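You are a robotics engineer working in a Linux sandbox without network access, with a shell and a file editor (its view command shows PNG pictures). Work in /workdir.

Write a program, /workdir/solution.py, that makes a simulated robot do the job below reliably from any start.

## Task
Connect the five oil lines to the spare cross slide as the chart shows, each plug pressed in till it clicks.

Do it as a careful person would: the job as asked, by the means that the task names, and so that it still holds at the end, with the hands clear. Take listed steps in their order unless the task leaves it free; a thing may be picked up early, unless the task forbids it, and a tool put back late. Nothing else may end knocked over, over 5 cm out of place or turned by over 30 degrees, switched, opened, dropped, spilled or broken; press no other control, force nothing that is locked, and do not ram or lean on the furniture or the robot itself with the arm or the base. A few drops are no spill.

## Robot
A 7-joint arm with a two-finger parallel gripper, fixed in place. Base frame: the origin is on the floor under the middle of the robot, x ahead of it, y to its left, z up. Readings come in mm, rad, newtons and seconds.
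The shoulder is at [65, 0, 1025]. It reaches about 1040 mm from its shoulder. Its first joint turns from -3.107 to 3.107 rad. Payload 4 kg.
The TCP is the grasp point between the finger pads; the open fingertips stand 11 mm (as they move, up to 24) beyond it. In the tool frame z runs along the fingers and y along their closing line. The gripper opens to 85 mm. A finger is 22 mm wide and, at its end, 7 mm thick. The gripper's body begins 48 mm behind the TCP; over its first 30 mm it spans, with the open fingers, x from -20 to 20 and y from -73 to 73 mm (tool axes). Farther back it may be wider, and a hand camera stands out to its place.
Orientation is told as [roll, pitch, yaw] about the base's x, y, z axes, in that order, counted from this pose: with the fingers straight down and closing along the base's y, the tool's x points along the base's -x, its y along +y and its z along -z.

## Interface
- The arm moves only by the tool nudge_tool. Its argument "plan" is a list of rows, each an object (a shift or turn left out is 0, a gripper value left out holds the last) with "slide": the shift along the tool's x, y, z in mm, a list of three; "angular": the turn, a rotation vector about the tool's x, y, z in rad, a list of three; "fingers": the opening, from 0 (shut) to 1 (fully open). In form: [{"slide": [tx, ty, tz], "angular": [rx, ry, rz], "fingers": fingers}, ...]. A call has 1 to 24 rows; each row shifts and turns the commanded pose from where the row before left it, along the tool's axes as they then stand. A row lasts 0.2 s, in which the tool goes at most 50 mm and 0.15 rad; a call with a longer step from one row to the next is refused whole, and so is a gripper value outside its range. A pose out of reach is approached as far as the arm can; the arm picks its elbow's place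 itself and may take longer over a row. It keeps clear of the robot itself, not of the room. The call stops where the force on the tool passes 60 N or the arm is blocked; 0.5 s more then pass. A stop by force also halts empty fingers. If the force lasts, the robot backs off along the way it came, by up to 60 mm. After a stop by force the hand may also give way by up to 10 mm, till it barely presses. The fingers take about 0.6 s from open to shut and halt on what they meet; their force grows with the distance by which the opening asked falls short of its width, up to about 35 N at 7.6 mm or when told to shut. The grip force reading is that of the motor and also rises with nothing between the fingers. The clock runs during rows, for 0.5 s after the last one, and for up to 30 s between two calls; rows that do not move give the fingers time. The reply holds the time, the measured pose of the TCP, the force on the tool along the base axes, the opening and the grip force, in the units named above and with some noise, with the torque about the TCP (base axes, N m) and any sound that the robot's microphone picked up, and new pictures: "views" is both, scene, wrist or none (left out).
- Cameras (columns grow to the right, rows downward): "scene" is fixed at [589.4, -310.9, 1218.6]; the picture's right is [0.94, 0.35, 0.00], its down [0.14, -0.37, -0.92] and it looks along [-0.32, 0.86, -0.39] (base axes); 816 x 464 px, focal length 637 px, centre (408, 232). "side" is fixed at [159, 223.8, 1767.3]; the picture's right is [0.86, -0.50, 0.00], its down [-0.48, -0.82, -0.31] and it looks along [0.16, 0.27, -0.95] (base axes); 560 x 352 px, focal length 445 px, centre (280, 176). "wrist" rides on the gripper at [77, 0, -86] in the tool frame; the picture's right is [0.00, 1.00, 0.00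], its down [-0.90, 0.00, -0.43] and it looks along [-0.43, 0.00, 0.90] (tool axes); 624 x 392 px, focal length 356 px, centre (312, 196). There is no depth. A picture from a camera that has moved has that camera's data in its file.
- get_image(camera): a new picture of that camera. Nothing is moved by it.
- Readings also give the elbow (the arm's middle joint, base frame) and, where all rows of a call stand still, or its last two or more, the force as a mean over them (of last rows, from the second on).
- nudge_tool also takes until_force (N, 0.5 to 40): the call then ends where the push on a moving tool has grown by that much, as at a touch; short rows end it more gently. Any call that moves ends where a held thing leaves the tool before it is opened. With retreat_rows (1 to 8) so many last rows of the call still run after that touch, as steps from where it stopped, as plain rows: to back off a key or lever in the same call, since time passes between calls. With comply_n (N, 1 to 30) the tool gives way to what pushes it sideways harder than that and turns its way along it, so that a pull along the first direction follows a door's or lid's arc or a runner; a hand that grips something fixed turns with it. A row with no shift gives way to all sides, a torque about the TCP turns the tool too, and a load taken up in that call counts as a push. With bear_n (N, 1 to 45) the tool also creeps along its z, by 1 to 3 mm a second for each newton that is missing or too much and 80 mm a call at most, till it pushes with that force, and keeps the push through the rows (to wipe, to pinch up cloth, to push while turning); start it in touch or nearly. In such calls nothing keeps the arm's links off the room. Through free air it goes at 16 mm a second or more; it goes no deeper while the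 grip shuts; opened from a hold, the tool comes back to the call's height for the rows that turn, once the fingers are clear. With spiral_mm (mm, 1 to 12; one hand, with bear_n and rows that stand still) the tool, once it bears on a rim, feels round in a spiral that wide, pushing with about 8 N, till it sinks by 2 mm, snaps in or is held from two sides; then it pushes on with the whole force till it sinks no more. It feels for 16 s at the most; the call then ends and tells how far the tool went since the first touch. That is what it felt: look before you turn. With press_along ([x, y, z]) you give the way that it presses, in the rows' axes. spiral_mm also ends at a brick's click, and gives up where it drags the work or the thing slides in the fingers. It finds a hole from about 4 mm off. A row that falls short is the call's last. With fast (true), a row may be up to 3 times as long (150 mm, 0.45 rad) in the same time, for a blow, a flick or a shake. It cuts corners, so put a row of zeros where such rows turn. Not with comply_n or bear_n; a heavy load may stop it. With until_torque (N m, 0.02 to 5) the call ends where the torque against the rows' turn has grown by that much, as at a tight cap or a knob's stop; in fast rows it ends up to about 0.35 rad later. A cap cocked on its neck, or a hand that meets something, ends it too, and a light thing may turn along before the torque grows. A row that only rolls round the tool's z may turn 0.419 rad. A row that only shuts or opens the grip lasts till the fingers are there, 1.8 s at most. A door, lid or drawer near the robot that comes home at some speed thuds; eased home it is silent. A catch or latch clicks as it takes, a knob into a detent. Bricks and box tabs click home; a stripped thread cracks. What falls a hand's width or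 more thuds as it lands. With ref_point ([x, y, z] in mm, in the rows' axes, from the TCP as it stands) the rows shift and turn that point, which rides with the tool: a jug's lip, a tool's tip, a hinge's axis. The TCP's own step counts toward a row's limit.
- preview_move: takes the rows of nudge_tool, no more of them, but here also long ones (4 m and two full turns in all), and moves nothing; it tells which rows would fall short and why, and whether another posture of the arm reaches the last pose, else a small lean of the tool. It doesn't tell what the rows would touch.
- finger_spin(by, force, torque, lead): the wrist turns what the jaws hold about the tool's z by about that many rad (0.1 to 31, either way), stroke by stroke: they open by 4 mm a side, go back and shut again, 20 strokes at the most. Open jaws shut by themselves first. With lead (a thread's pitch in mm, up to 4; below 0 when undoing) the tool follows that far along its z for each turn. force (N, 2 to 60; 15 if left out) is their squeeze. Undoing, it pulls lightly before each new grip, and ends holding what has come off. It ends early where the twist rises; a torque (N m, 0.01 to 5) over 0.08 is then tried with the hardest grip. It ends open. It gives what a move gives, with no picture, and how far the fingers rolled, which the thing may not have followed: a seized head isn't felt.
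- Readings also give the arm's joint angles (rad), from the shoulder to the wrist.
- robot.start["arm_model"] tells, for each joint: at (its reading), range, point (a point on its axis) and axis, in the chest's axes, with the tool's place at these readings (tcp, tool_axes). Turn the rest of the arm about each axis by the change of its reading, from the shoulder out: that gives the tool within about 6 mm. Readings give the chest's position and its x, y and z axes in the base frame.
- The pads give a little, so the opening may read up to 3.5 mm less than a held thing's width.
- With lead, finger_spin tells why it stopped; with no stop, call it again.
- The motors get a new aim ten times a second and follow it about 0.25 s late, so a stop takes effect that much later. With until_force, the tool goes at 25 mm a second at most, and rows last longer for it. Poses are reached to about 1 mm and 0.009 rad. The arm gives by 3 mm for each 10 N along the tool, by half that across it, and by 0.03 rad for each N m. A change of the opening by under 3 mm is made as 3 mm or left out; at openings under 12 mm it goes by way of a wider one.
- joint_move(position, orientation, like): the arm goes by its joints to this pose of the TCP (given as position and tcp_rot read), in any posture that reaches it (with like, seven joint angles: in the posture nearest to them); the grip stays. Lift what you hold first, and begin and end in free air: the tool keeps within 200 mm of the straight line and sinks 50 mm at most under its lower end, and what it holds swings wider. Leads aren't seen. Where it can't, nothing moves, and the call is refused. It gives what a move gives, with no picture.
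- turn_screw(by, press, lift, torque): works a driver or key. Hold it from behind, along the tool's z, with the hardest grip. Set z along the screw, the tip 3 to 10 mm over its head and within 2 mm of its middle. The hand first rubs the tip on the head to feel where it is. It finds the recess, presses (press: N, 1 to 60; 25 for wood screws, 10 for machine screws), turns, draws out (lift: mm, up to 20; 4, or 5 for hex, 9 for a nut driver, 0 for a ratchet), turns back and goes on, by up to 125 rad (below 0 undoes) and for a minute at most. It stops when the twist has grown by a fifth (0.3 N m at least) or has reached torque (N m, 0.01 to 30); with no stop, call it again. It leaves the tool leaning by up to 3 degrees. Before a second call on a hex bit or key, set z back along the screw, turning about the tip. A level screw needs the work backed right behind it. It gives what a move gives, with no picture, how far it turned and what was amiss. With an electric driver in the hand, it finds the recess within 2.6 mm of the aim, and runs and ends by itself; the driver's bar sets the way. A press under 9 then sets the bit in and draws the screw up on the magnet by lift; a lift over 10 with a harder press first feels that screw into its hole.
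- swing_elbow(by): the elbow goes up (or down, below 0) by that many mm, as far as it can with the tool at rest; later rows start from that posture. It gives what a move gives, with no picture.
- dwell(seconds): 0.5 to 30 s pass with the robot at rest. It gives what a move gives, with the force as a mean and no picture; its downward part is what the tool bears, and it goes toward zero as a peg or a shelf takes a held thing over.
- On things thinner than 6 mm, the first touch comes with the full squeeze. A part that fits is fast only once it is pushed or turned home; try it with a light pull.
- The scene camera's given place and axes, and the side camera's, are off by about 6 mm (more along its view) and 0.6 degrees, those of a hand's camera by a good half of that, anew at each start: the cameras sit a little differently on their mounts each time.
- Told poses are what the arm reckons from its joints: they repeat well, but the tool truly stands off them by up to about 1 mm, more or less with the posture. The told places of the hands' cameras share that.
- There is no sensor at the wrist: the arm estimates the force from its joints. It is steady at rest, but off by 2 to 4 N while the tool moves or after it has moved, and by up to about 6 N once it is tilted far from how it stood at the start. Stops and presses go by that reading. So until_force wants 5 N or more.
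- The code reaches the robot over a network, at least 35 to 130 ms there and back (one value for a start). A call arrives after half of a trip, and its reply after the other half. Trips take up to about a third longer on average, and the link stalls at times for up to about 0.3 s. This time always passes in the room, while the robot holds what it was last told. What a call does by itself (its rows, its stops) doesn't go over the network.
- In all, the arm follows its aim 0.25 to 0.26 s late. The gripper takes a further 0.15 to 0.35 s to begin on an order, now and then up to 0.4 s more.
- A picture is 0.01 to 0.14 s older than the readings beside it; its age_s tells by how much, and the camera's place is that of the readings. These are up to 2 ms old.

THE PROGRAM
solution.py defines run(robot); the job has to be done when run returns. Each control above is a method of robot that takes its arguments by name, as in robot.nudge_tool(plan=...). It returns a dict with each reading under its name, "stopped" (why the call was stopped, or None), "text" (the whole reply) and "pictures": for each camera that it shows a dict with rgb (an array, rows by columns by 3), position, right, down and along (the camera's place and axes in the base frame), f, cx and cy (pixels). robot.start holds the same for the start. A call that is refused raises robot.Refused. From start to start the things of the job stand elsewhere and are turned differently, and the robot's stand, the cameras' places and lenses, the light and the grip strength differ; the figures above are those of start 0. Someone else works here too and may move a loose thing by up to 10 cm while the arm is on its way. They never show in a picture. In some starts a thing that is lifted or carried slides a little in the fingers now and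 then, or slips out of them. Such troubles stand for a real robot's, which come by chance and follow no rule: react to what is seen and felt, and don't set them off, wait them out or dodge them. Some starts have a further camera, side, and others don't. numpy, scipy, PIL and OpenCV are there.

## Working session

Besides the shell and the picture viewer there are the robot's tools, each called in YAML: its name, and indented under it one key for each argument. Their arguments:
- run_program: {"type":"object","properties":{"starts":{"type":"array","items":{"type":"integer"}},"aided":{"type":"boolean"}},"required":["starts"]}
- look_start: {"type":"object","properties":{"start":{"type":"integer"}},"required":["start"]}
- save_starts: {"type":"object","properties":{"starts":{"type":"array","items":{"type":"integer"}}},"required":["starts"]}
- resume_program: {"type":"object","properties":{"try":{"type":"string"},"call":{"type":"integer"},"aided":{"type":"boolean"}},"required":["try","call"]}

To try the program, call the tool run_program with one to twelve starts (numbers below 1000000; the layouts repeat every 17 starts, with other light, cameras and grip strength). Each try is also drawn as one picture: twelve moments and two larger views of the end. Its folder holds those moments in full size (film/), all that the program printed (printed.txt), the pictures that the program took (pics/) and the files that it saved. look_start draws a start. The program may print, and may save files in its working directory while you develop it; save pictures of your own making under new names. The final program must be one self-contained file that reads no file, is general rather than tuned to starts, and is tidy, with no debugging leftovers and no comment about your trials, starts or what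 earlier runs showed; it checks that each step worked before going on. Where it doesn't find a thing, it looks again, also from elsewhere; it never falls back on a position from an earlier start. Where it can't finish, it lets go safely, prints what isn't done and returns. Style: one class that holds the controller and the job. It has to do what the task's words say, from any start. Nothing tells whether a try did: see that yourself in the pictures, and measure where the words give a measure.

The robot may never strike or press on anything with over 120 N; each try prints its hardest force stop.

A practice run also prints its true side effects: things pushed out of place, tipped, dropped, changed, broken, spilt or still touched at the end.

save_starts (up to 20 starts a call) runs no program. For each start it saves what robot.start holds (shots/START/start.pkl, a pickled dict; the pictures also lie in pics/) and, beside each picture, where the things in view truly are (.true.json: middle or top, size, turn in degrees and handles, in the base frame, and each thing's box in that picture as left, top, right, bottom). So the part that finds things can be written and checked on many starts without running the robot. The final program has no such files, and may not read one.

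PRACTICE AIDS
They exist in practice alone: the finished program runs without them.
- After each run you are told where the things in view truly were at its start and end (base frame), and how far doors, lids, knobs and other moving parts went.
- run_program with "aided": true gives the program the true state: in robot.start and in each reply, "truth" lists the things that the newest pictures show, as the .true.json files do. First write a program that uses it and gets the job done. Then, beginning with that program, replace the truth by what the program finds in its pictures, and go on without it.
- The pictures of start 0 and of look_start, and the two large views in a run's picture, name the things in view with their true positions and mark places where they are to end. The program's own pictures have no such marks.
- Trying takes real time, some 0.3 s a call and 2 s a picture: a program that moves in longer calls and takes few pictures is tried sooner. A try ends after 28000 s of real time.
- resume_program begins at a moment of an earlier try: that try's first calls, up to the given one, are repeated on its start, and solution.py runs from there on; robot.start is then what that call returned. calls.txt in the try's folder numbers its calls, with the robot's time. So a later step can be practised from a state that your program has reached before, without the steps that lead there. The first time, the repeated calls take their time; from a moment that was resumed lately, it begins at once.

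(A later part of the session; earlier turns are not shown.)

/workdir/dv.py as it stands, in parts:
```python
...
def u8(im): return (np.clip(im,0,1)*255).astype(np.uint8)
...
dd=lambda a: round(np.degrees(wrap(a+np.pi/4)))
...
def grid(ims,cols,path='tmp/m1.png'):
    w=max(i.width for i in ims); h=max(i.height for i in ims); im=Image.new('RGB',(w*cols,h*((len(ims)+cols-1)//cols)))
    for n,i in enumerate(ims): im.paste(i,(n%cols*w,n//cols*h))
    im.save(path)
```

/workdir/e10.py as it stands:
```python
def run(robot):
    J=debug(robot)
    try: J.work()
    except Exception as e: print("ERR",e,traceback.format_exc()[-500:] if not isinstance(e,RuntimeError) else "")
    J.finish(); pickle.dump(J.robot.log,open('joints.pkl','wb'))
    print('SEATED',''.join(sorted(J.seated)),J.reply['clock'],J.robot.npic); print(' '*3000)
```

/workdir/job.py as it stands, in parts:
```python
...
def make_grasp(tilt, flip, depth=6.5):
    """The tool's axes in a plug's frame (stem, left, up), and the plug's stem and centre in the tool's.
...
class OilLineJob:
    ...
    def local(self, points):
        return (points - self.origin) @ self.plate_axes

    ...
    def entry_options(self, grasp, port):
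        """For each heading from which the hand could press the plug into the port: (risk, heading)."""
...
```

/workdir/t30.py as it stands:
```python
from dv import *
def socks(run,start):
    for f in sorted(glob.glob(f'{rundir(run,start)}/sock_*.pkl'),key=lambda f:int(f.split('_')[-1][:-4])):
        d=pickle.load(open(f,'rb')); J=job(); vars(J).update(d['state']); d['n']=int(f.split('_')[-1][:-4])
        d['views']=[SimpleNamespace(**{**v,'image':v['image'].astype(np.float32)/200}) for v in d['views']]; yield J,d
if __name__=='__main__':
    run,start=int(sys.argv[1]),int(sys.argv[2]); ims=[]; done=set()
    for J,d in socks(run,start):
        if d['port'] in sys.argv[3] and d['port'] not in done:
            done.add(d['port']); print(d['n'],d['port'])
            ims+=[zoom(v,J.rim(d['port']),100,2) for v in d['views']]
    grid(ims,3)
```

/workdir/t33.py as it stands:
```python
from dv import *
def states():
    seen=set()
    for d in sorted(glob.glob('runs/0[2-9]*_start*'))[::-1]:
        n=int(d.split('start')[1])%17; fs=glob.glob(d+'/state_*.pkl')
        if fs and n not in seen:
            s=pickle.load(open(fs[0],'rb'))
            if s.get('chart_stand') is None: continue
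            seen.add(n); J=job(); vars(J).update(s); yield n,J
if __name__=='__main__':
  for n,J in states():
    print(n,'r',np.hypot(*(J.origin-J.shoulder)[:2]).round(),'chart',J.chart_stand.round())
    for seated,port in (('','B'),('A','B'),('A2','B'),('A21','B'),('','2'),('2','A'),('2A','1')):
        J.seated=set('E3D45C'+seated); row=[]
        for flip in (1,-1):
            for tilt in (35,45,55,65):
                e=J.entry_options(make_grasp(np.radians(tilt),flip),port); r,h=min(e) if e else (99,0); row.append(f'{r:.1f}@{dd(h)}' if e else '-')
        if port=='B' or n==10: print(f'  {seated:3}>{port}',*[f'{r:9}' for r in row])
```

```bash
cd /workdir
python sum.py 31 94 | cut -c1-260 | head -30; python sum.py 31 100 | cut -c1-260 | head -40; python t38.py 31
```

```text
== 031_start94
  ok E(1) 3(1) D(1) 4(1) 5(1) C(1)
  # 427 blue->2 | 435 saw [-208 82 8] h79 d-0 s0.85 [-179 78 8] h86 d0 s0.84  | 443 pick ok #0 cost 9.0 risk 0.6 ASIDE PINCH 38.0 [-216 45 3]>[-330 100 9] tilt 85/1 head 0 trail 154 open 2.3
  ok 2(1 RF)
  # 538 red->B | 547 saw [360 166 8] h67 d0 s0.81 [324 180 8] h70 d-0 s0.80  | 555 pick ok #0 cost 7.0 risk 0.6 tilt 45/-1 head -105 trail 165 open 18.3 | ! 560 SHORT [274.5, 648.3, 1080.7 [0.8 1.1 -1.8 0.9 -1.6 -1.7 3.1] | ! 561 SHORT [275.5, 648.5, 1080.3 [0
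  ok B(1) A(3)
  # 776 red->1 | 784 saw [-156 110 8] h90 d-0 s0.86  | 794 pick ok #0 cost 14.5 risk 6.7 ASIDE PINCH 38.0 [-155 72 10]>[-242 130 9] tilt 65/1 head 0 trail 180 open 0.0
  # 810 red->1 | 818 saw [-158 120 8] h103 d0 s0.83  | NO PLAN
  # 826 red->1 | 834 saw [-158 121 8] h103 d0 s0.77  | NO PLAN
  # 842 red->1 | 850 saw [-157 121 8] h105 d0 s0.76  | NO PLAN
  # 858 red->1 | 866 saw [-158 121 8] h104 d0 s0.76  | NO PLAN
  # 874 red->1 | 882 saw [-158 121 8] h104 d-0 s0.78  | NO PLAN
  EMPTY {'1'} TRUE 1:None B:1 2:1 A:1 3:1 E:1 4:1 D:1 5:1 C:1
  # 902 red->1 | 910 saw [-158 120 8] h103 d-0 s0.77  | NO PLAN
  # 918 red->1 | 926 saw [-158 121 8] h105 d0 s0.77  | NO PLAN
  # 934 red->1 | 942 saw [-158 120 8] h103 d0 s0.78  | NO PLAN
  # 950 red->1 | 958 saw [-158 120 8] h103 d-0 s0.78  | NO PLAN
  # 966 red->1 | 974 saw [-158 121 8] h103 d-0 s0.77  | NO PLAN
  # 982 red->1 | 990 saw [-158 120 8] h103 d0 s0.78  | NO PLAN
  EMPTY {'1'} TRUE 1:None B:1 2:1 A:1 3:1 E:1 4:1 D:1 5:1 C:1 |Not done: no plug is pressed home in 1 |SEATED 2345ABCDE 1649.8 209
== 031_start100
  ok E(1)
  # 81 yellow->3 | 94 saw [326 121 9] h24 d27 s0.77  | 102 pick ok #0 cost 3.6 risk 2.3 tilt 35/1 head 150 trail 40 open 18.4 | ! 105 row 8:  [413.9, 315.5, 871.2 
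  ok 3(10) D(1) 4(2) 5(1 RF) C(1) 2(3)
  # 605 red->B | 615 saw [331 162 8] h61 d-0 s0.82 [357 144 8] h60 d-0 s0.79  | 622 pick ok #0 cost 9.3 risk 0.4 ASIDE PINCH 30.0 [341 118 7]>[250 20 9] tilt 65/-1 head 0 trail -133 open 2.8
  ok B(1 sh7.2 0.4)
  # 741 blue->A | 749 saw [-160 -35 8] h154 d0 s0.73  | 757 pick ok #0 cost 7.7 risk 0.6 ASIDE PINCH 0 [-160 -35 8]>[-220 49 9] tilt 125/-1 head 0 trail 165 open 18.4
  # 773 blue->A | 781 saw [-163 -1 8] h137 d0 s0.78  | 789 pick ok #0 cost 8.3 risk 0.9 ASIDE PINCH 0 [-163 -1 8]>[-220 49 9] tilt 125/-1 head 0 trail 165 open 18.4
  # 806 blue->A | 814 saw [-163 9 8] h135 d0 s0.78  | 824 pick ok #0 cost 9.6 risk 1.7 ASIDE PINCH 0 [-163 9 8]>[-220 49 9] tilt 125/1 head 0 trail 165 open 15.9
  ok A(1)
  # 909 red->1 | 919 saw  | 932 saw  | 942 saw  | 950 saw  | 963 saw  | 976 saw  | NO PLAN
  # 984 red->1 | 994 saw  | 1007 saw  | 1017 saw  | 1025 saw  | 1038 saw  | 1051 saw  | NO PLAN
  # 1059 red->1 | 1069 saw  | 1082 saw  | 1092 saw  | 1100 saw  | 1113 saw  | 1126 saw  | NO PLAN
  # 1134 red->1 | 1144 saw  | 1157 saw  | 1167 saw  | 1175 saw  | 1188 saw  | 1201 saw  | NO PLAN
  # 1209 red->1 | 1219 saw  | 1232 saw  | 1242 saw  | 1250 saw  | 1263 saw  | 1276 saw  | NO PLAN
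  # 1284 red->1 | 1294 saw  | 1307 saw  | 1317 saw  | 1325 saw  | 1338 saw  | 1351 saw  | NO PLAN
  EMPTY {'1'} TRUE 1:None B:1 2:1 A:1 3:1 E:1 4:1 D:1 5:1 C:1
  # 1371 red->1 | 1381 saw  | 1394 saw  | 1404 saw  | 1412 saw  | 1425 saw  | 1438 saw  | NO PLAN
  # 1446 red->1 | 1456 saw  | 1469 saw  | 1479 saw  | 1487 saw  | 1500 saw  | 1513 saw  | NO PLAN
  # 1521 red->1 | 1531 saw  | 1544 saw  | 1554 saw  | 1562 saw  | 1575 saw  | 1588 saw  | NO PLAN
  # 1596 red->1 | 1606 saw  | 1619 saw  | 1629 saw  | 1637 saw  | 1650 saw  | 1663 saw  | NO PLAN
  # 1671 red->1 | 1681 saw  | 1694 saw  | 1704 saw  | RF 1713 saw  | 1726 saw  | 1739 saw  | NO PLAN
  # 1747 red->1 | 1757 saw  | 1770 saw  | 1780 saw  | 1788 saw  | 1801 saw  | 1814 saw  | NO PLAN
  EMPTY {'1'} TRUE 1:None B:1 2:1 A:1 3:1 E:1 4:1 D:1 5:1 C:1 |Not done: no plug is pressed home in 1 |SEATED 2345ABCDE 3185.0 438
2 031:90 t55/-1 head -150 trail 165 spin -242 r 165 dir -10 h 29
2 031:99 t45/-1 head -105 trail 165 spin -193 r 174 dir -2 h 36
2 031:94 t35/1 head 135 trail 165 spin 7 r 135 dir 5 h -23
2 031:92 t35/1 head 135 trail 165 spin 56 r 130 dir 13 h -12
2 031:86 t45/1 head 150 trail 165 spin 63 r 127 dir 11 h -11
2 031:100 t35/1 head 135 trail 165 spin 80 r 129 dir 31 h -11
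2 031:101 t45/1 head 150 trail 165 spin 86 r 128 dir 28 h -13
2 031:97 t65/1 head -120 trail 165 spin 128 r 179 dir -15 h 33
B 031:94 t55/1 head 15 trail 180 spin -137 r 106 dir 11 h -90
B 031:86 t75/-1 head -150 trail 150 spin -78 r 86 dir -53 h -13
B 031_start100 head -150 trail 165 spin -56 unseen
B 031:101 t35/1 head 165 trail -180 spin -54 r 188 dir 42 h -18
B 031:90 t45/-1 head 30 trail 165 spin -27 r 53 dir -25 h -55
B 031:97 t45/-1 head -105 trail 165 spin 153 r 166 dir -26 h -6
B 031:99 t35/1 head -165 trail -165 spin 170 r 149 dir 12 h -12
E [(-79, 128), (42, 80), (61, 184), (64, 218), (65, 216), (80, 235), (120, 245), (181, 197)]
D [(55, 154), (56, 202), (67, 241), (92, 237), (112, 269), (113, 241), (120, 229), (203, 243)]
5 [(-167, 141), (-153, 209), (-139, 160), (-139, 140), (-126, 210), (-112, 196), (-49, 176), (-22, 177)]
```

```bash
cd /workdir && cat > t47.py <<'E'
from t30 import *
ims=[]
for st in sys.argv[3:]:
    S=[(J,d) for J,d in socks(int(sys.argv[1]),int(st)) if d['port']==sys.argv[2]]; J,d=S[0]
    print(st,[J.local(np.array(t['centre'])).round() for t in d['truth'] if t['name'] in('red plug','blue plug')])
    im=Image.fromarray(u8(d['views'][0]['image'] if isinstance(d['views'][0],dict) else d['views'][0].image)); ims.append(im.resize((499,314)))
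grid(ims,3)
E
python t47.py 31 A 94 90 86 100 101 92
```

```text
94 [array([-53., 129.,  61.]), array([-180.,  116.,    9.]), array([-36.,  -0.,  61.]), array([-171.,   24.,    9.])]
90 [array([-52., 130.,  60.]), array([-171.,  140.,   10.]), array([-37.,   0.,  60.]), array([-188.,   68.,   12.])]
86 [array([-65., 215.,   8.]), array([-52., 129.,  60.]), array([-37.,  -1.,  60.]), array([-167.,    8.,    9.])]
100 [array([-183.,  330.,    8.]), array([-52., 130.,  61.]), array([-161.,  -35.,    8.]), array([-36.,  -1.,  61.])]
101 [array([-215.,   35.,    8.]), array([-51., 129.,  61.]), array([-163.,  -29.,    8.]), array([-36.,  -1.,  61.])]
92 [array([-268.,   88.,    8.]), array([-53., 129.,  61.]), array([-36.,  -0.,  61.]), array([-168.,    5.,    9.])]
```

View /workdir/tmp/m1.png

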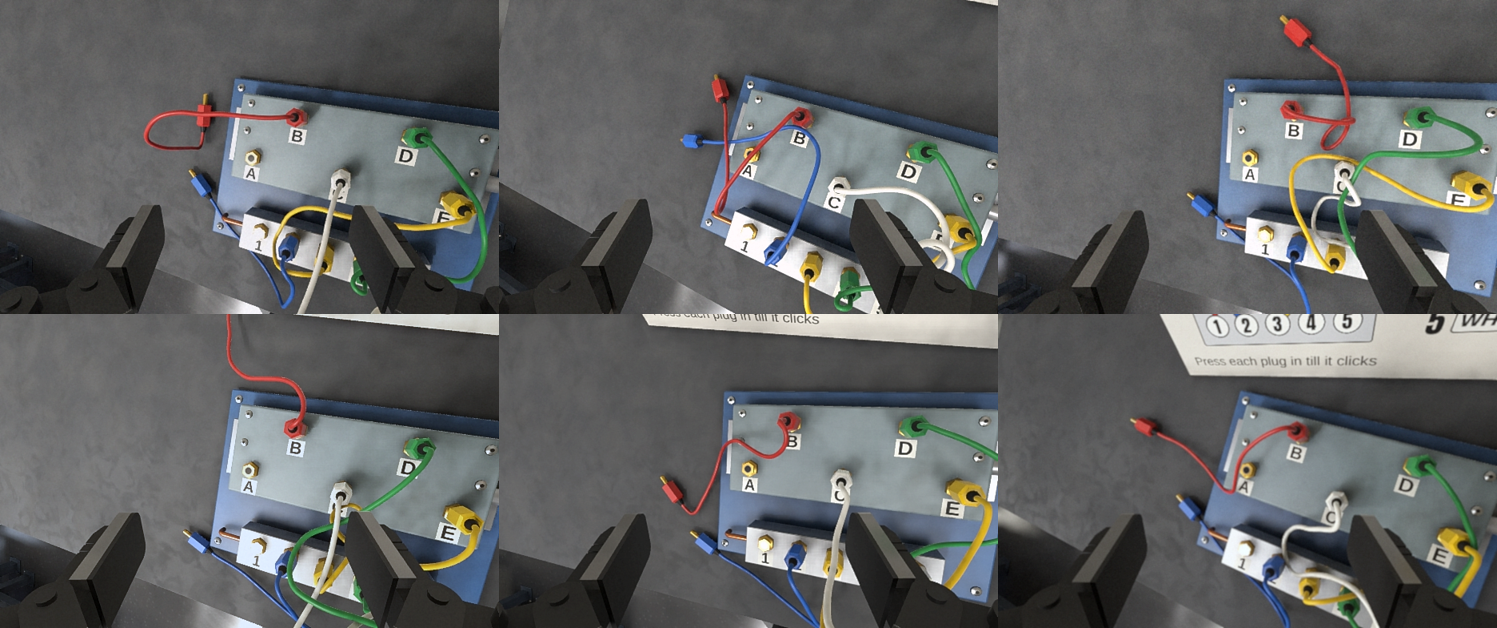

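```bash
cd /workdir && cat > t48.py <<'E'
from t33 import *
for n,J in sorted(states(),key=lambda x:np.hypot(*(x[1].origin-x[1].shoulder)[:2])):
    out=f'{n:2} r{np.hypot(*(J.origin-J.shoulder)[:2]):.0f} ch{J.chart_stand[1]:.0f} '
    for seated,port,tilts in (('A21','B',(28,35,45,55)),('A2','1',(35,45,55)),('','A',(45,))):
        J.seated=set('E3D45C'+seated); row=[]
        for tilt in tilts:
            e=[x+(f,) for f in (1,-1) for x in J.entry_options(make_grasp(np.radians(tilt),f),port)]; r,h,f=min(e) if e else (99,0,0); row.append(f'{r:.1f}@{dd(h)}' if e else '-')
        out+=f'| {port} '+' '.join(f'{r:8}' for r in row)
    print(out)
E
python t48.py
```

```text
 5 r396 ch285 | B 0.3@45   1.3@30   1.4@30   2.6@15  | 1 2.0@105  3.0@-135 3.0@-180| A 0.9@45  
 9 r442 ch297 | B 1.1@165  2.2@-165 2.7@15   3.2@15  | 1 1.7@165  2.2@165  3.0@180 | A 1.9@30  
15 r442 ch243 | B 1.1@165  2.2@-165 2.7@15   3.1@15  | 1 1.7@165  2.2@165  3.0@180 | A 1.9@30  
16 r444 ch225 | B 1.1@165  0.8@165  2.7@15   -       | 1 1.0@165  1.5@165  1.9@165 | A 1.2@165 
 1 r444 ch288 | B 1.1@165  0.8@165  2.8@15   -       | 1 1.0@165  1.5@165  1.9@165 | A 1.2@165 
 8 r446 ch236 | B 1.2@30   2.3@30   2.7@15   2.6@15  | 1 2.5@150  2.8@165  3.0@180 | A 1.9@30  
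 7 r446 ch208 | B 1.2@30   2.2@30   2.7@15   2.6@15  | 1 2.5@150  2.8@165  3.0@180 | A 1.9@30  
13 r455 ch293 | B 1.2@30   1.3@30   2.7@15   2.6@15  | 1 3.0@-135 3.0@-135 3.0@-135| A 1.9@30  
11 r492 ch285 | B 1.8@-165 1.8@-165 3.0@-135 -       | 1 0.8@165  1.1@165  2.2@165 | A 0.5@-105
 3 r497 ch231 | B 2.0@-165 2.6@-165 3.8@-45  -       | 1 2.0@165  3.0@-180 3.0@-135| A 1.2@-90 
 4 r500 ch289 | B 1.1@165  1.8@-165 2.6@-135 -       | 1 0.3@-120 0.7@165  0.8@165 | A 0.7@-120
 6 r542 ch279 | B 1.8@-165 1.8@-165 3.4@-135 -       | 1 0.9@-105 2.0@-105 2.5@180 | A 0.2@-90 
10 r543 ch259 | B 1.8@-165 1.8@-165 2.6@-135 -       | 1 0.6@-105 0.8@165  1.9@180 | A 0.0@-105
14 r544 ch215 | B 1.8@-165 2.2@-165 3.8@-45  -       | 1 2.0@-105 2.7@-180 3.0@-165| A 0.5@-90 
12 r546 ch270 | B 1.8@-165 2.2@-165 3.8@-45  -       | 1 2.0@-105 2.7@180  3.0@-105| A 0.5@-90 
 2 r548 ch237 | B 1.8@-165 1.8@-165 2.6@-135 -       | 1 0.2@-120 0.5@-120 1.3@-180| A 0.0@-105
 0 r554 ch241 | B 2.1@-90  2.9@0    3.8@-45  -       | 1 2.8@-180 2.6@-90  3.0@-135| A 0.7@-75 
```

```bash
cd /workdir && wc -l parts/* && cat parts/00_head.py parts/10_arm.py
```

```text
  206 parts/00_head.py
  187 parts/10_arm.py
  157 parts/20_cam.py
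  142 parts/30_plug.py
   53 parts/35_chart.py
  365 parts/40_plan.py
  318 parts/50_act.py
   57 parts/90_dbg.py
    9 parts/95_run.txt
 1494 total
"""Connects five oil lines between a manifold and a cross slide. Units: mm, rad, N."""
from itertools import product
from types import SimpleNamespace

import cv2
import numpy as np
from scipy.optimize import least_squares
from scipy.spatial import cKDTree
from scipy.spatial.transform import Rotation

COLOURS = ('red', 'blue', 'yellow', 'green', 'white')
LINE_LENGTH = 290.0
# In this order no plug has to go in between two others, and the hand has a free side at each port.
PORT_ORDER = 'E3D45C2BA1'
ROUNDS, ATTEMPTS = 2, 6  # over all ports, and per port in a round
DETOUR = 4.0  # what it costs, in units of risk, to lay a plug down elsewhere first

# Plate frame: origin on the bench under port 3, u from port 1 to port 5, v toward the slide.
PORTS = {'1': (-72, 0), '2': (-36, 0), '3': (0, 0), '4': (36, 0), '5': (72, 0),
         'A': (-95, 80), 'B': (-52, 130), 'C': (0, 80), 'D': (52, 130), 'E': (95, 80)}
RIM = 49.0  # height of the sockets' rims over the bench
BENCH_GUESS = 740.0
# Plate, manifold, slide, slide base, knob and feed pipe: u from, u to, v from, v to, height.
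BLOCKS = [(-145, 145, -34, 166, 10), (-96, 96, -28, 14, 38), (-118, 118, 53, 148, 38),
          (-135, 135, 70, 130, 22), (118, 143, 93, 107, 37), (-132, -96, -11, -3, 26)]

# The chart's sheet leans back. Its diagram's ports count from the foot's middle, right and up.
SHEET_WIDTH, SHEET_HEIGHT, SHEET_LEAN = 420.0, 305.0, np.radians(30)
DIAGRAM = {port: (0.9 * u - 84, 1.115 * v + 68) for port, (u, v) in PORTS.items()}

# A plug along its axis, from the middle of its body: stem tip, body ends, boot end.
TIP, BODY, BOOT = 27.0, 14.0, 22.0
BODY_RADIUS, LYING_HEIGHT = 8.8, 8.0
HOVER = TIP + 12  # a carried plug arrives with its middle this high over the rim
HANGING = 335.0  # a level plug held this high lifts the other plug clear
LANDING = 300.0  # a line's other plug is set down this far from the first port
# Places at which to tap for a bore, along the hand's plane and across it, likeliest first.
TAPS = np.array(sorted(((2 * i + j % 2, 1.7 * j) for i in range(-3, 4) for j in range(-2, 3)),
                       key=lambda tap: tap[0] ** 2 + 2 * tap[1] ** 2)[:19])
# Hue from and to (each fading over the given degrees), and the saturation of full colour.
PAINTS = {'red': (-12, 8, 14, 8, 0.55), 'yellow': (44, 5, 62, 10, 0.65), 'green': (115, 15, 150, 15, 0.45),
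          'blue': (216, 3, 232, 10, 0.6), 'brass': (33, 8, 52, 10, 0.42)}

UP = np.array([0.0, 0.0, 1.0])
TOOL_DOWN = np.diag([-1.0, 1.0, -1.0])
CAMERA_PLACE = np.array([77.0, 0.0, -86.0])
CAMERA_AXES = np.array([[0, -0.902, -0.4318], [1, 0, 0], [0, -0.4318, 0.902]])
UPPER_ARM, FOREARM, WRIST_TO_TCP = 421.0, 314.4, 309.5
MAST_AZIMUTH = 1.5  # beyond it the upper arm comes near the robot's mast


def unit(v):
    v = np.asarray(v, float)
    return v / np.linalg.norm(v, axis=-1, keepdims=True)


def dot(a, b):
    return np.sum(a * b, axis=-1)


def wrap(angle):
    return (angle + np.pi) % (2 * np.pi) - np.pi


def level(azimuth):
    """The horizontal unit vector with this azimuth."""
    return np.stack([np.cos(azimuth), np.sin(azimuth), np.zeros_like(azimuth, float)], -1)


def azimuth_of(v):
    return np.arctan2(v[..., 1], v[..., 0])


def turn(vector):
    return Rotation.from_rotvec(vector).as_matrix()


def attitude_of(rot):
    """A tool rotation as its lean from straight down (about x and y) and its spin about the vertical."""
    lean = unit(np.cross(-UP, rot[:, 2]) + (1e-9, 0, 0)) * np.arccos(np.clip(-rot[2, 2], -1, 1))
    return lean + UP * azimuth_of((turn(-lean) @ rot @ TOOL_DOWN)[:, 0])


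def rotation_of(attitude):
    return turn(attitude * (1, 1, 0)) @ turn(attitude * UP) @ TOOL_DOWN


def ramp(x, low, high):
    return np.clip((x - low) / (high - low), 0, 1)


def project(view, points):
    """Pixel places (pixel centres at whole numbers) of points in the base frame."""
    p = (points - view.place) @ view.axes
    return view.f * p[..., :2] / np.maximum(p[..., 2:], 1.0) + view.centre


def on_plane(view, pixels, z):
    """Where the rays through these pixels meet the horizontal plane at height z."""
    p = (np.asarray(pixels, float) - view.centre) / view.f
    ray = p @ view.axes[:, :2].T + view.axes[:, 2]
    return view.place + ray * (z - view.place[2]) / np.minimum(ray[..., 2:], -1e-6)


def sample(image, pixels):
    """The image's values at pixel places of any shape; zero outside the picture."""
    count = pixels.size // 2
    flat = np.resize(pixels.astype(np.float32), (count // 1024 + 1, 1024, 2))
    values = cv2.remap(image, flat, None, cv2.INTER_LINEAR).reshape(-1, *image.shape[2:])
    return values[:count].reshape(pixels.shape[:-1] + image.shape[2:])


def follow(points, place, way, length):
    """Traces a line through a cloud of its points. Yields how far it got, the place and the direction."""
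    missed = 0
    for distance in range(8, length, 8):
        ahead = place + 8 * way
        offsets = points - ahead
        near = offsets[(np.linalg.norm(offsets, axis=1) < 7 + 2 * missed) & (abs(offsets @ way) < 4)]
        missed = 0 if len(near) > 3 else missed + 1
        if missed > 3:
            return
        if not missed:
            ahead = ahead + near.mean(0)
            way = unit(way + 2 * unit(ahead - place))
            yield distance, ahead, way
        place = ahead


def plug_template():
    """Probes round a plug's outline. Each row: place along and across the axis, outward step in
    the picture, bulge of the end face, weight on the plug's colour and weight on brass."""
    rows = []

    def edge(places, gap, weights):
        for (along, across, normal, bulge), side in product(places, (-1, 1)):
            step = gap * side * np.array(normal)
            rows.append([along, across + step[0], step[1], bulge,
                         *(-side * np.array(weights) / len(places))])

    sides = [(a, s * BODY_RADIUS, (s, 0), 0) for a in np.linspace(-11, 11, 6) for s in (-1, 1)]
    ends = [(e * (BODY - 0.5), b, (0, e), e * np.sqrt(BODY_RADIUS ** 2 - b * b) * 0.9)
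            for e in (-1, 1) for b in (-6, -5, 5, 6)]
    stem = [(a, s * 3, (s, 0), 0) for a in (19, 21, 24) for s in (-1, 1)]
    for gap in (1.3, 3.0):
        edge(sides, gap, (0.16, 0))
        edge(ends, gap, (0.08, 0))
        edge([(TIP, b, (0, 1), 2.5) for b in (-1, 1)], gap, (0, 0.04))
    edge(stem, 1.5, (0, 0.16))
    rows += [[a, b, 0, 0, 0.12 / 6, 0] for a in (-7, 0, 7) for b in (-3, 3)]
    rows += [[a, 0, 0, 0, 0, 0.05] for a in (18, 20.5)]
    rows += [[-BOOT + 2.5, 0, 0, 0, -0.08, -0.12], [-BOOT - 2.5, 0, 0, 0, 0.06, 0]]
    return np.array(rows, np.float32)


TEMPLATE = plug_template()
ROUGH = np.array([[-8, 0, 0, 0, 0.25, 0], [8, 0, 0, 0, 0.25, 0], [0, 14, 0, 0, -0.2, 0], [0, -14, 0, 0, -0.2, 0],
                  [19, 0, 0, 0, 0, 0.3], [24, 0, 0, 0, 0, 0.2], [22, 8, 0, 0, 0, -0.15],
                  [22, -8, 0, 0, 0, -0.15], [-19, 0, 0, 0, -0.15, -0.15]], np.float32)


def hand_boxes(opening):
    """The hand as boxes in the tool frame, mirrored in y: lower and upper corners. The first is the
    space between the pads, the next two are the fingers, and the others include a margin."""
    w = opening / 2
    return np.array([
        [(-11, -w, -14), (11, w, 24.3)], [(-11, w, -14), (11, w + 7, 24.3)], [(-8, w, -17), (8, w + 14.5, 17.5)],
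        [(-18, w, -42), (18, w + 35, -15)], [(-23, -9, -108), (23, 71, -36)], [(-55, -9, -125), (-24, 19, -82)],
        [(30, -9, -121), (103, 17, -81)], [(-42, -9, -160), (42, 42, -100)], [(-48, -9, -166), (82, 49, -139)],
        [(-50, -9, -350), (50, 50, -160)]], np.float32)


def box_distances(boxes, pos, rot, points, ignored=0):
    """For each tool pose and hand box, the distance of the nearest point but the ignored few."""
    result = np.full((len(pos), len(boxes)), 99.0)
    for i in range(len(pos)):
        p = ((points - pos[i]) @ rot[i]).astype(np.float32)
        p[:, 1] = abs(p[:, 1])
        p = p[(abs(p[:, 0] - 25) < 95) & (p[:, 1] < 85) & (p[:, 2] < 40), None]
        if len(p) > ignored:
            out = np.maximum(boxes[:, 0] - p, p - boxes[:, 1])
            distances = np.linalg.norm(np.maximum(out, 0), axis=-1) + np.minimum(out.max(-1), 0)
            result[i] = np.partition(distances, ignored, 0)[ignored]
    return result


def make_grasp(tilt, flip, depth=6.5):
    """The tool's axes in a plug's frame (stem, left, up), and the plug's stem and centre in the tool's.
    The fingers stand at the tilt to the stem, with the camera on the stem's side or (flip -1) the
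    line's, and their tips reach by depth past the plug's axis."""
    sin, cos = np.sin(tilt), abs(np.cos(tilt))
    x, z = np.array([sin, 0, cos]), np.array([cos, 0, -sin])
    contact = (min(depth * sin / cos, (22 - depth * cos) / sin) - depth * cos / sin) / 2
    corner = np.array([-max(contact, 22 * sin - 12.5), 0, -depth])
    axes = np.column_stack([flip * x, [0, -flip, 0], z])
    centre = (24.3 * z - 11 * x - corner) @ axes
    axes[:2] *= np.sign(np.cos(tilt))
    return SimpleNamespace(tilt=tilt, flip=flip, axes=axes, stem=axes[0], centre=centre)


def tool_poses(grasp, centres, angles):
    """The tool's poses that put a grasped plug at these centres, with rows of heading, dip and roll."""
    rot = Rotation.from_euler('ZYX', angles).as_matrix() @ grasp.axes
    return centres - rot @ grasp.centre, rot


class OilLineJob:
    """The arm's controller, the picture analysis and the job itself."""

    def __init__(self, robot):
        self.robot = robot
        self.clicked = False
        self.note(robot.start)
        model = robot.start['arm_model']
        self.shoulder = robot.start['chest position'] + np.array(
            [*model['point'][0][:2], model['point'][1][2]])
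        self.limits = np.array(model['range'])
        self.random = np.random.default_rng(0)
        self.mount_error = np.zeros(6)
        self.origin = np.array([0.0, 0.0, BENCH_GUESS])
        self.plate_axes = np.eye(3)
        self.chart_stand = None
        self.lines = None
        self.seated = set()
        self.expected = {}
        self.clutter = {}
        self.strands = np.zeros((0, 3))
        self.failures = 0

    # ------------------------------------------------------------------ arm

    def note(self, reply):
        """Keeps a reply's readings and tells whether its call ran to the end."""
        self.reply = reply
        self.pos = np.array(reply['position'], float)
        self.rot = Rotation.from_euler('xyz', reply['tcp_rot']).as_matrix() @ TOOL_DOWN
        self.joints = np.array(reply['joint angles'], float)
        self.force = np.array(reply['contact_force'], float)
        self.clicked |= 'snap' in str(reply.get('heard')) or 'click' in str(reply.get('heard'))
        return not reply['stopped'] and not any(key.startswith('out of reach') for key in reply)

    def rows_through(self, poses, step, angle):
        """Rows that lead from the present pose through these (position, rotation) pairs."""
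        rows, pos, rot = [], self.pos, self.rot
        for goal, goal_rot in poses:
            spin = Rotation.from_matrix(rot.T @ goal_rot).as_rotvec()
            count = int(max(np.linalg.norm(goal - pos) / step, np.linalg.norm(spin) / angle)) + 1
            for i in range(count):
                slide = (goal - pos) @ rot @ turn(spin * i / count) / count
                rows.append({'slide': slide.tolist(), 'angular': (spin / count).tolist()})
            pos, rot = goal, goal_rot
        return rows

    def send(self, rows, **options):
        return self.note(self.robot.nudge_tool(plan=rows, **options))

    def move(self, *poses, step=40.0, angle=0.14, opening=None, **options):
        """Goes through the poses; on a long way, it keeps the elbow from drifting toward the mast."""
        rows = self.rows_through(poses, step, angle)
        if opening is not None:
            rows[0]['fingers'] = opening / 85
        while rows:
            if len(rows) > 2 and self.joints[0] > MAST_AZIMUTH and self.joints[2] > 0.2:
                self.note(self.robot.swing_elbow(by=200))
            count = 8 if self.joints[0] > MAST_AZIMUTH - 0.5 else 16
            if not self.send(rows[:count], **options):
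                return False
            rows = rows[count:]
        return True

    def shift(self, offset, step=20.0, **options):
        return self.move((self.pos + offset, self.rot), step=step, **options)

    def set_fingers(self, opening):
        if abs(self.reply['opening'] - opening) > 1:
            self.send([{'fingers': opening / 85}])

    def in_reach(self, *poses):
        try:
            preview = self.robot.preview_move(plan=self.rows_through(poses, 4000.0, 7.0))
        except self.robot.Refused:
            return False
        return 'every row is in reach' in preview['text']

    def glide(self, pos, rot, steady=False, **options):
        """Goes straight to a pose if the whole way is in reach and clear; tells whether it did.
        To be steady, the arm has to be in its best posture already and the wrist has to stay bent."""
        share = np.linspace(0, 1, 13)[:, None]
        way = (self.pos + share * (pos - self.pos),
               self.rot @ turn(share * Rotation.from_matrix(self.rot.T @ rot).as_rotvec()))
        joints, margin = self.best_posture(*way)
        if steady and (abs(joints - self.joints).max() > 0.6 or self.drift(*way).max() > 0.5):
            return False
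        way = way[0][1:], way[1][1:]
        return (margin > 0.08 and self.hazard(*way, 85).max() < 0.5
                and self.in_reach(*zip(*way)) and self.move((pos, rot), **options))

    def posture(self, pos, rot):
        """Joint angles, elbow up and wrist pitched forward, for tool poses of any batch shape."""
        tool_x, tool_z = rot[..., 0], rot[..., 2]
        wrist = pos - WRIST_TO_TCP * tool_z - self.shoulder
        azimuth, span = azimuth_of(wrist), np.linalg.norm(wrist, axis=-1)
        elbow = np.arccos(np.clip((span ** 2 - UPPER_ARM ** 2 - FOREARM ** 2)
                                  / (2 * UPPER_ARM * FOREARM), -1, 1))
        lean = np.arccos(wrist[..., 2] / span) - np.arctan2(
            FOREARM * np.sin(elbow), UPPER_ARM + FOREARM * np.cos(elbow))
        forearm = (level(azimuth) * np.sin(lean + elbow)[..., None]
                   + UP * np.cos(lean + elbow)[..., None])
        side = level(azimuth + np.pi / 2)
        hinge = unit(np.cross(forearm, tool_z) + 1e-6 * side)
        roll = -np.arctan2(dot(np.cross(side, hinge), forearm), dot(side, hinge))
        pitch = np.arccos(np.clip(dot(forearm, tool_z), -1, 1))
        rest_x = np.cross(tool_z, hinge)
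        spin = -np.arctan2(dot(np.cross(rest_x, tool_x), tool_z), dot(rest_x, tool_x))
        return np.stack([azimuth, lean, 0 * lean, elbow, roll, pitch, spin], -1)

    def strain(self, pos, rot):
        """For each tool pose, 0 if the arm takes it with ease, up to 10 if it cannot."""
        joints = self.posture(pos, rot)
        room = np.min([joints[:, 3] - 0.33, *(self.limits[[1, 3, 5], 1] - joints[:, [1, 3, 5]]).T], 0)
        return 10 * ramp(room, 0.2, 0.05) ** 2

    def drift(self, pos, rot):
        """For each tool pose, from 0 to 1, the risk that a straight wrist drags the elbow to the mast."""
        joints = self.posture(pos, rot)
        return ramp(joints[:, 5], 0.45, 0.2) * ramp(joints[:, 0], 0.2, 0.8)

    def best_posture(self, pos, rot):
        """Start joints for a path of poses, and the margin that it keeps from the joints' limits."""
        path = self.posture(pos, rot)
        best = None
        for flip in (0, 1):
            joints = path.copy()
            joints[:, 5] *= 1 - 2 * flip
            joints[:, [4, 6]] = np.unwrap(wrap(path[:, [4, 6]] + np.pi * flip), axis=0)
            margin = np.minimum(joints - self.limits[:, 0], self.limits[:, 1] - joints).min(0)
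            rank = margin.min() + 0.05 * margin[[4, 6]].min()
            if best is None or rank > best[0]:
                best = rank, joints[0], margin.min()
        return best[1:]

    def outward(self, point, spin, lean=0.8):
        """The attitude in which the hand leans away from the shoulder at this point, to reach far."""
        return lean * level(azimuth_of(point - self.shoulder) - np.pi / 2) + spin * UP

    def overhead(self, pos, rot):
        """A pose in reach, over or near this one, from which the hand can swing over all on the bench."""
        attitude = attitude_of(rot)
        for share in (0, 0.3, 0.6, 1):
            rot = rotation_of(attitude + share * (self.outward(pos, attitude[2]) - attitude))
            wrist = pos - WRIST_TO_TCP * rot[:, 2] - self.shoulder
            wrist[2] = max(wrist[2], self.origin[2] + 270 + WRIST_TO_TCP - self.shoulder[2])
            wrist[:2] *= min(1, np.sqrt(700 ** 2 - min(wrist[2], 650) ** 2) / np.hypot(*wrist[:2]))
            high = self.shoulder + wrist + WRIST_TO_TCP * rot[:, 2]
            if self.strain(high[None], rot[None])[0] == 0:
                break
        return high, rot

    def rise(self):
        high, rot = self.overhead(self.pos, self.rot)
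        if high[2] - self.pos[2] > 15:
            self.move((high, rot), step=35.0)

    def swing_to(self, pos, rot, joints):
        """Goes by the joints to a pose high over the bench; tells whether it got there."""
        angles = Rotation.from_matrix(rot @ TOOL_DOWN).as_euler('xyz')
        try:
            return self.note(self.robot.joint_move(
                position=pos.tolist(), orientation=angles.tolist(), like=joints.tolist()))
        except self.robot.Refused:
            return False

    def go_home(self):
        """Brings the hand upright in front of the robot, away from its mast."""
        self.rise()
        if self.joints[0] > MAST_AZIMUTH:
            back = turn(-0.5 * UP)
            self.glide(self.shoulder + back @ (self.pos - self.shoulder), back @ self.rot)
        azimuth = min(azimuth_of(self.pos - self.shoulder), 1.1)
        home = self.shoulder + 430 * level(azimuth) + 60 * UP
        upright = turn(UP * (azimuth + np.pi)) @ TOOL_DOWN
        return self.swing_to(home, upright, self.posture(home, upright)) or self.glide(home, upright)

    def travel(self, pos, rot, joints=None):
        """Takes the empty hand to a pose from above, in a posture near the given joints."""
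        over = self.overhead(pos, rot)
        if joints is None:
            joints = self.best_posture(over[0][None], over[1][None])[0]
        self.rise()
        arrived = self.swing_to(*over, joints) or (
            self.go_home() and (self.swing_to(*over, joints) or self.glide(*over)))
        return arrived and self.move((pos, rot), step=35.0)
```

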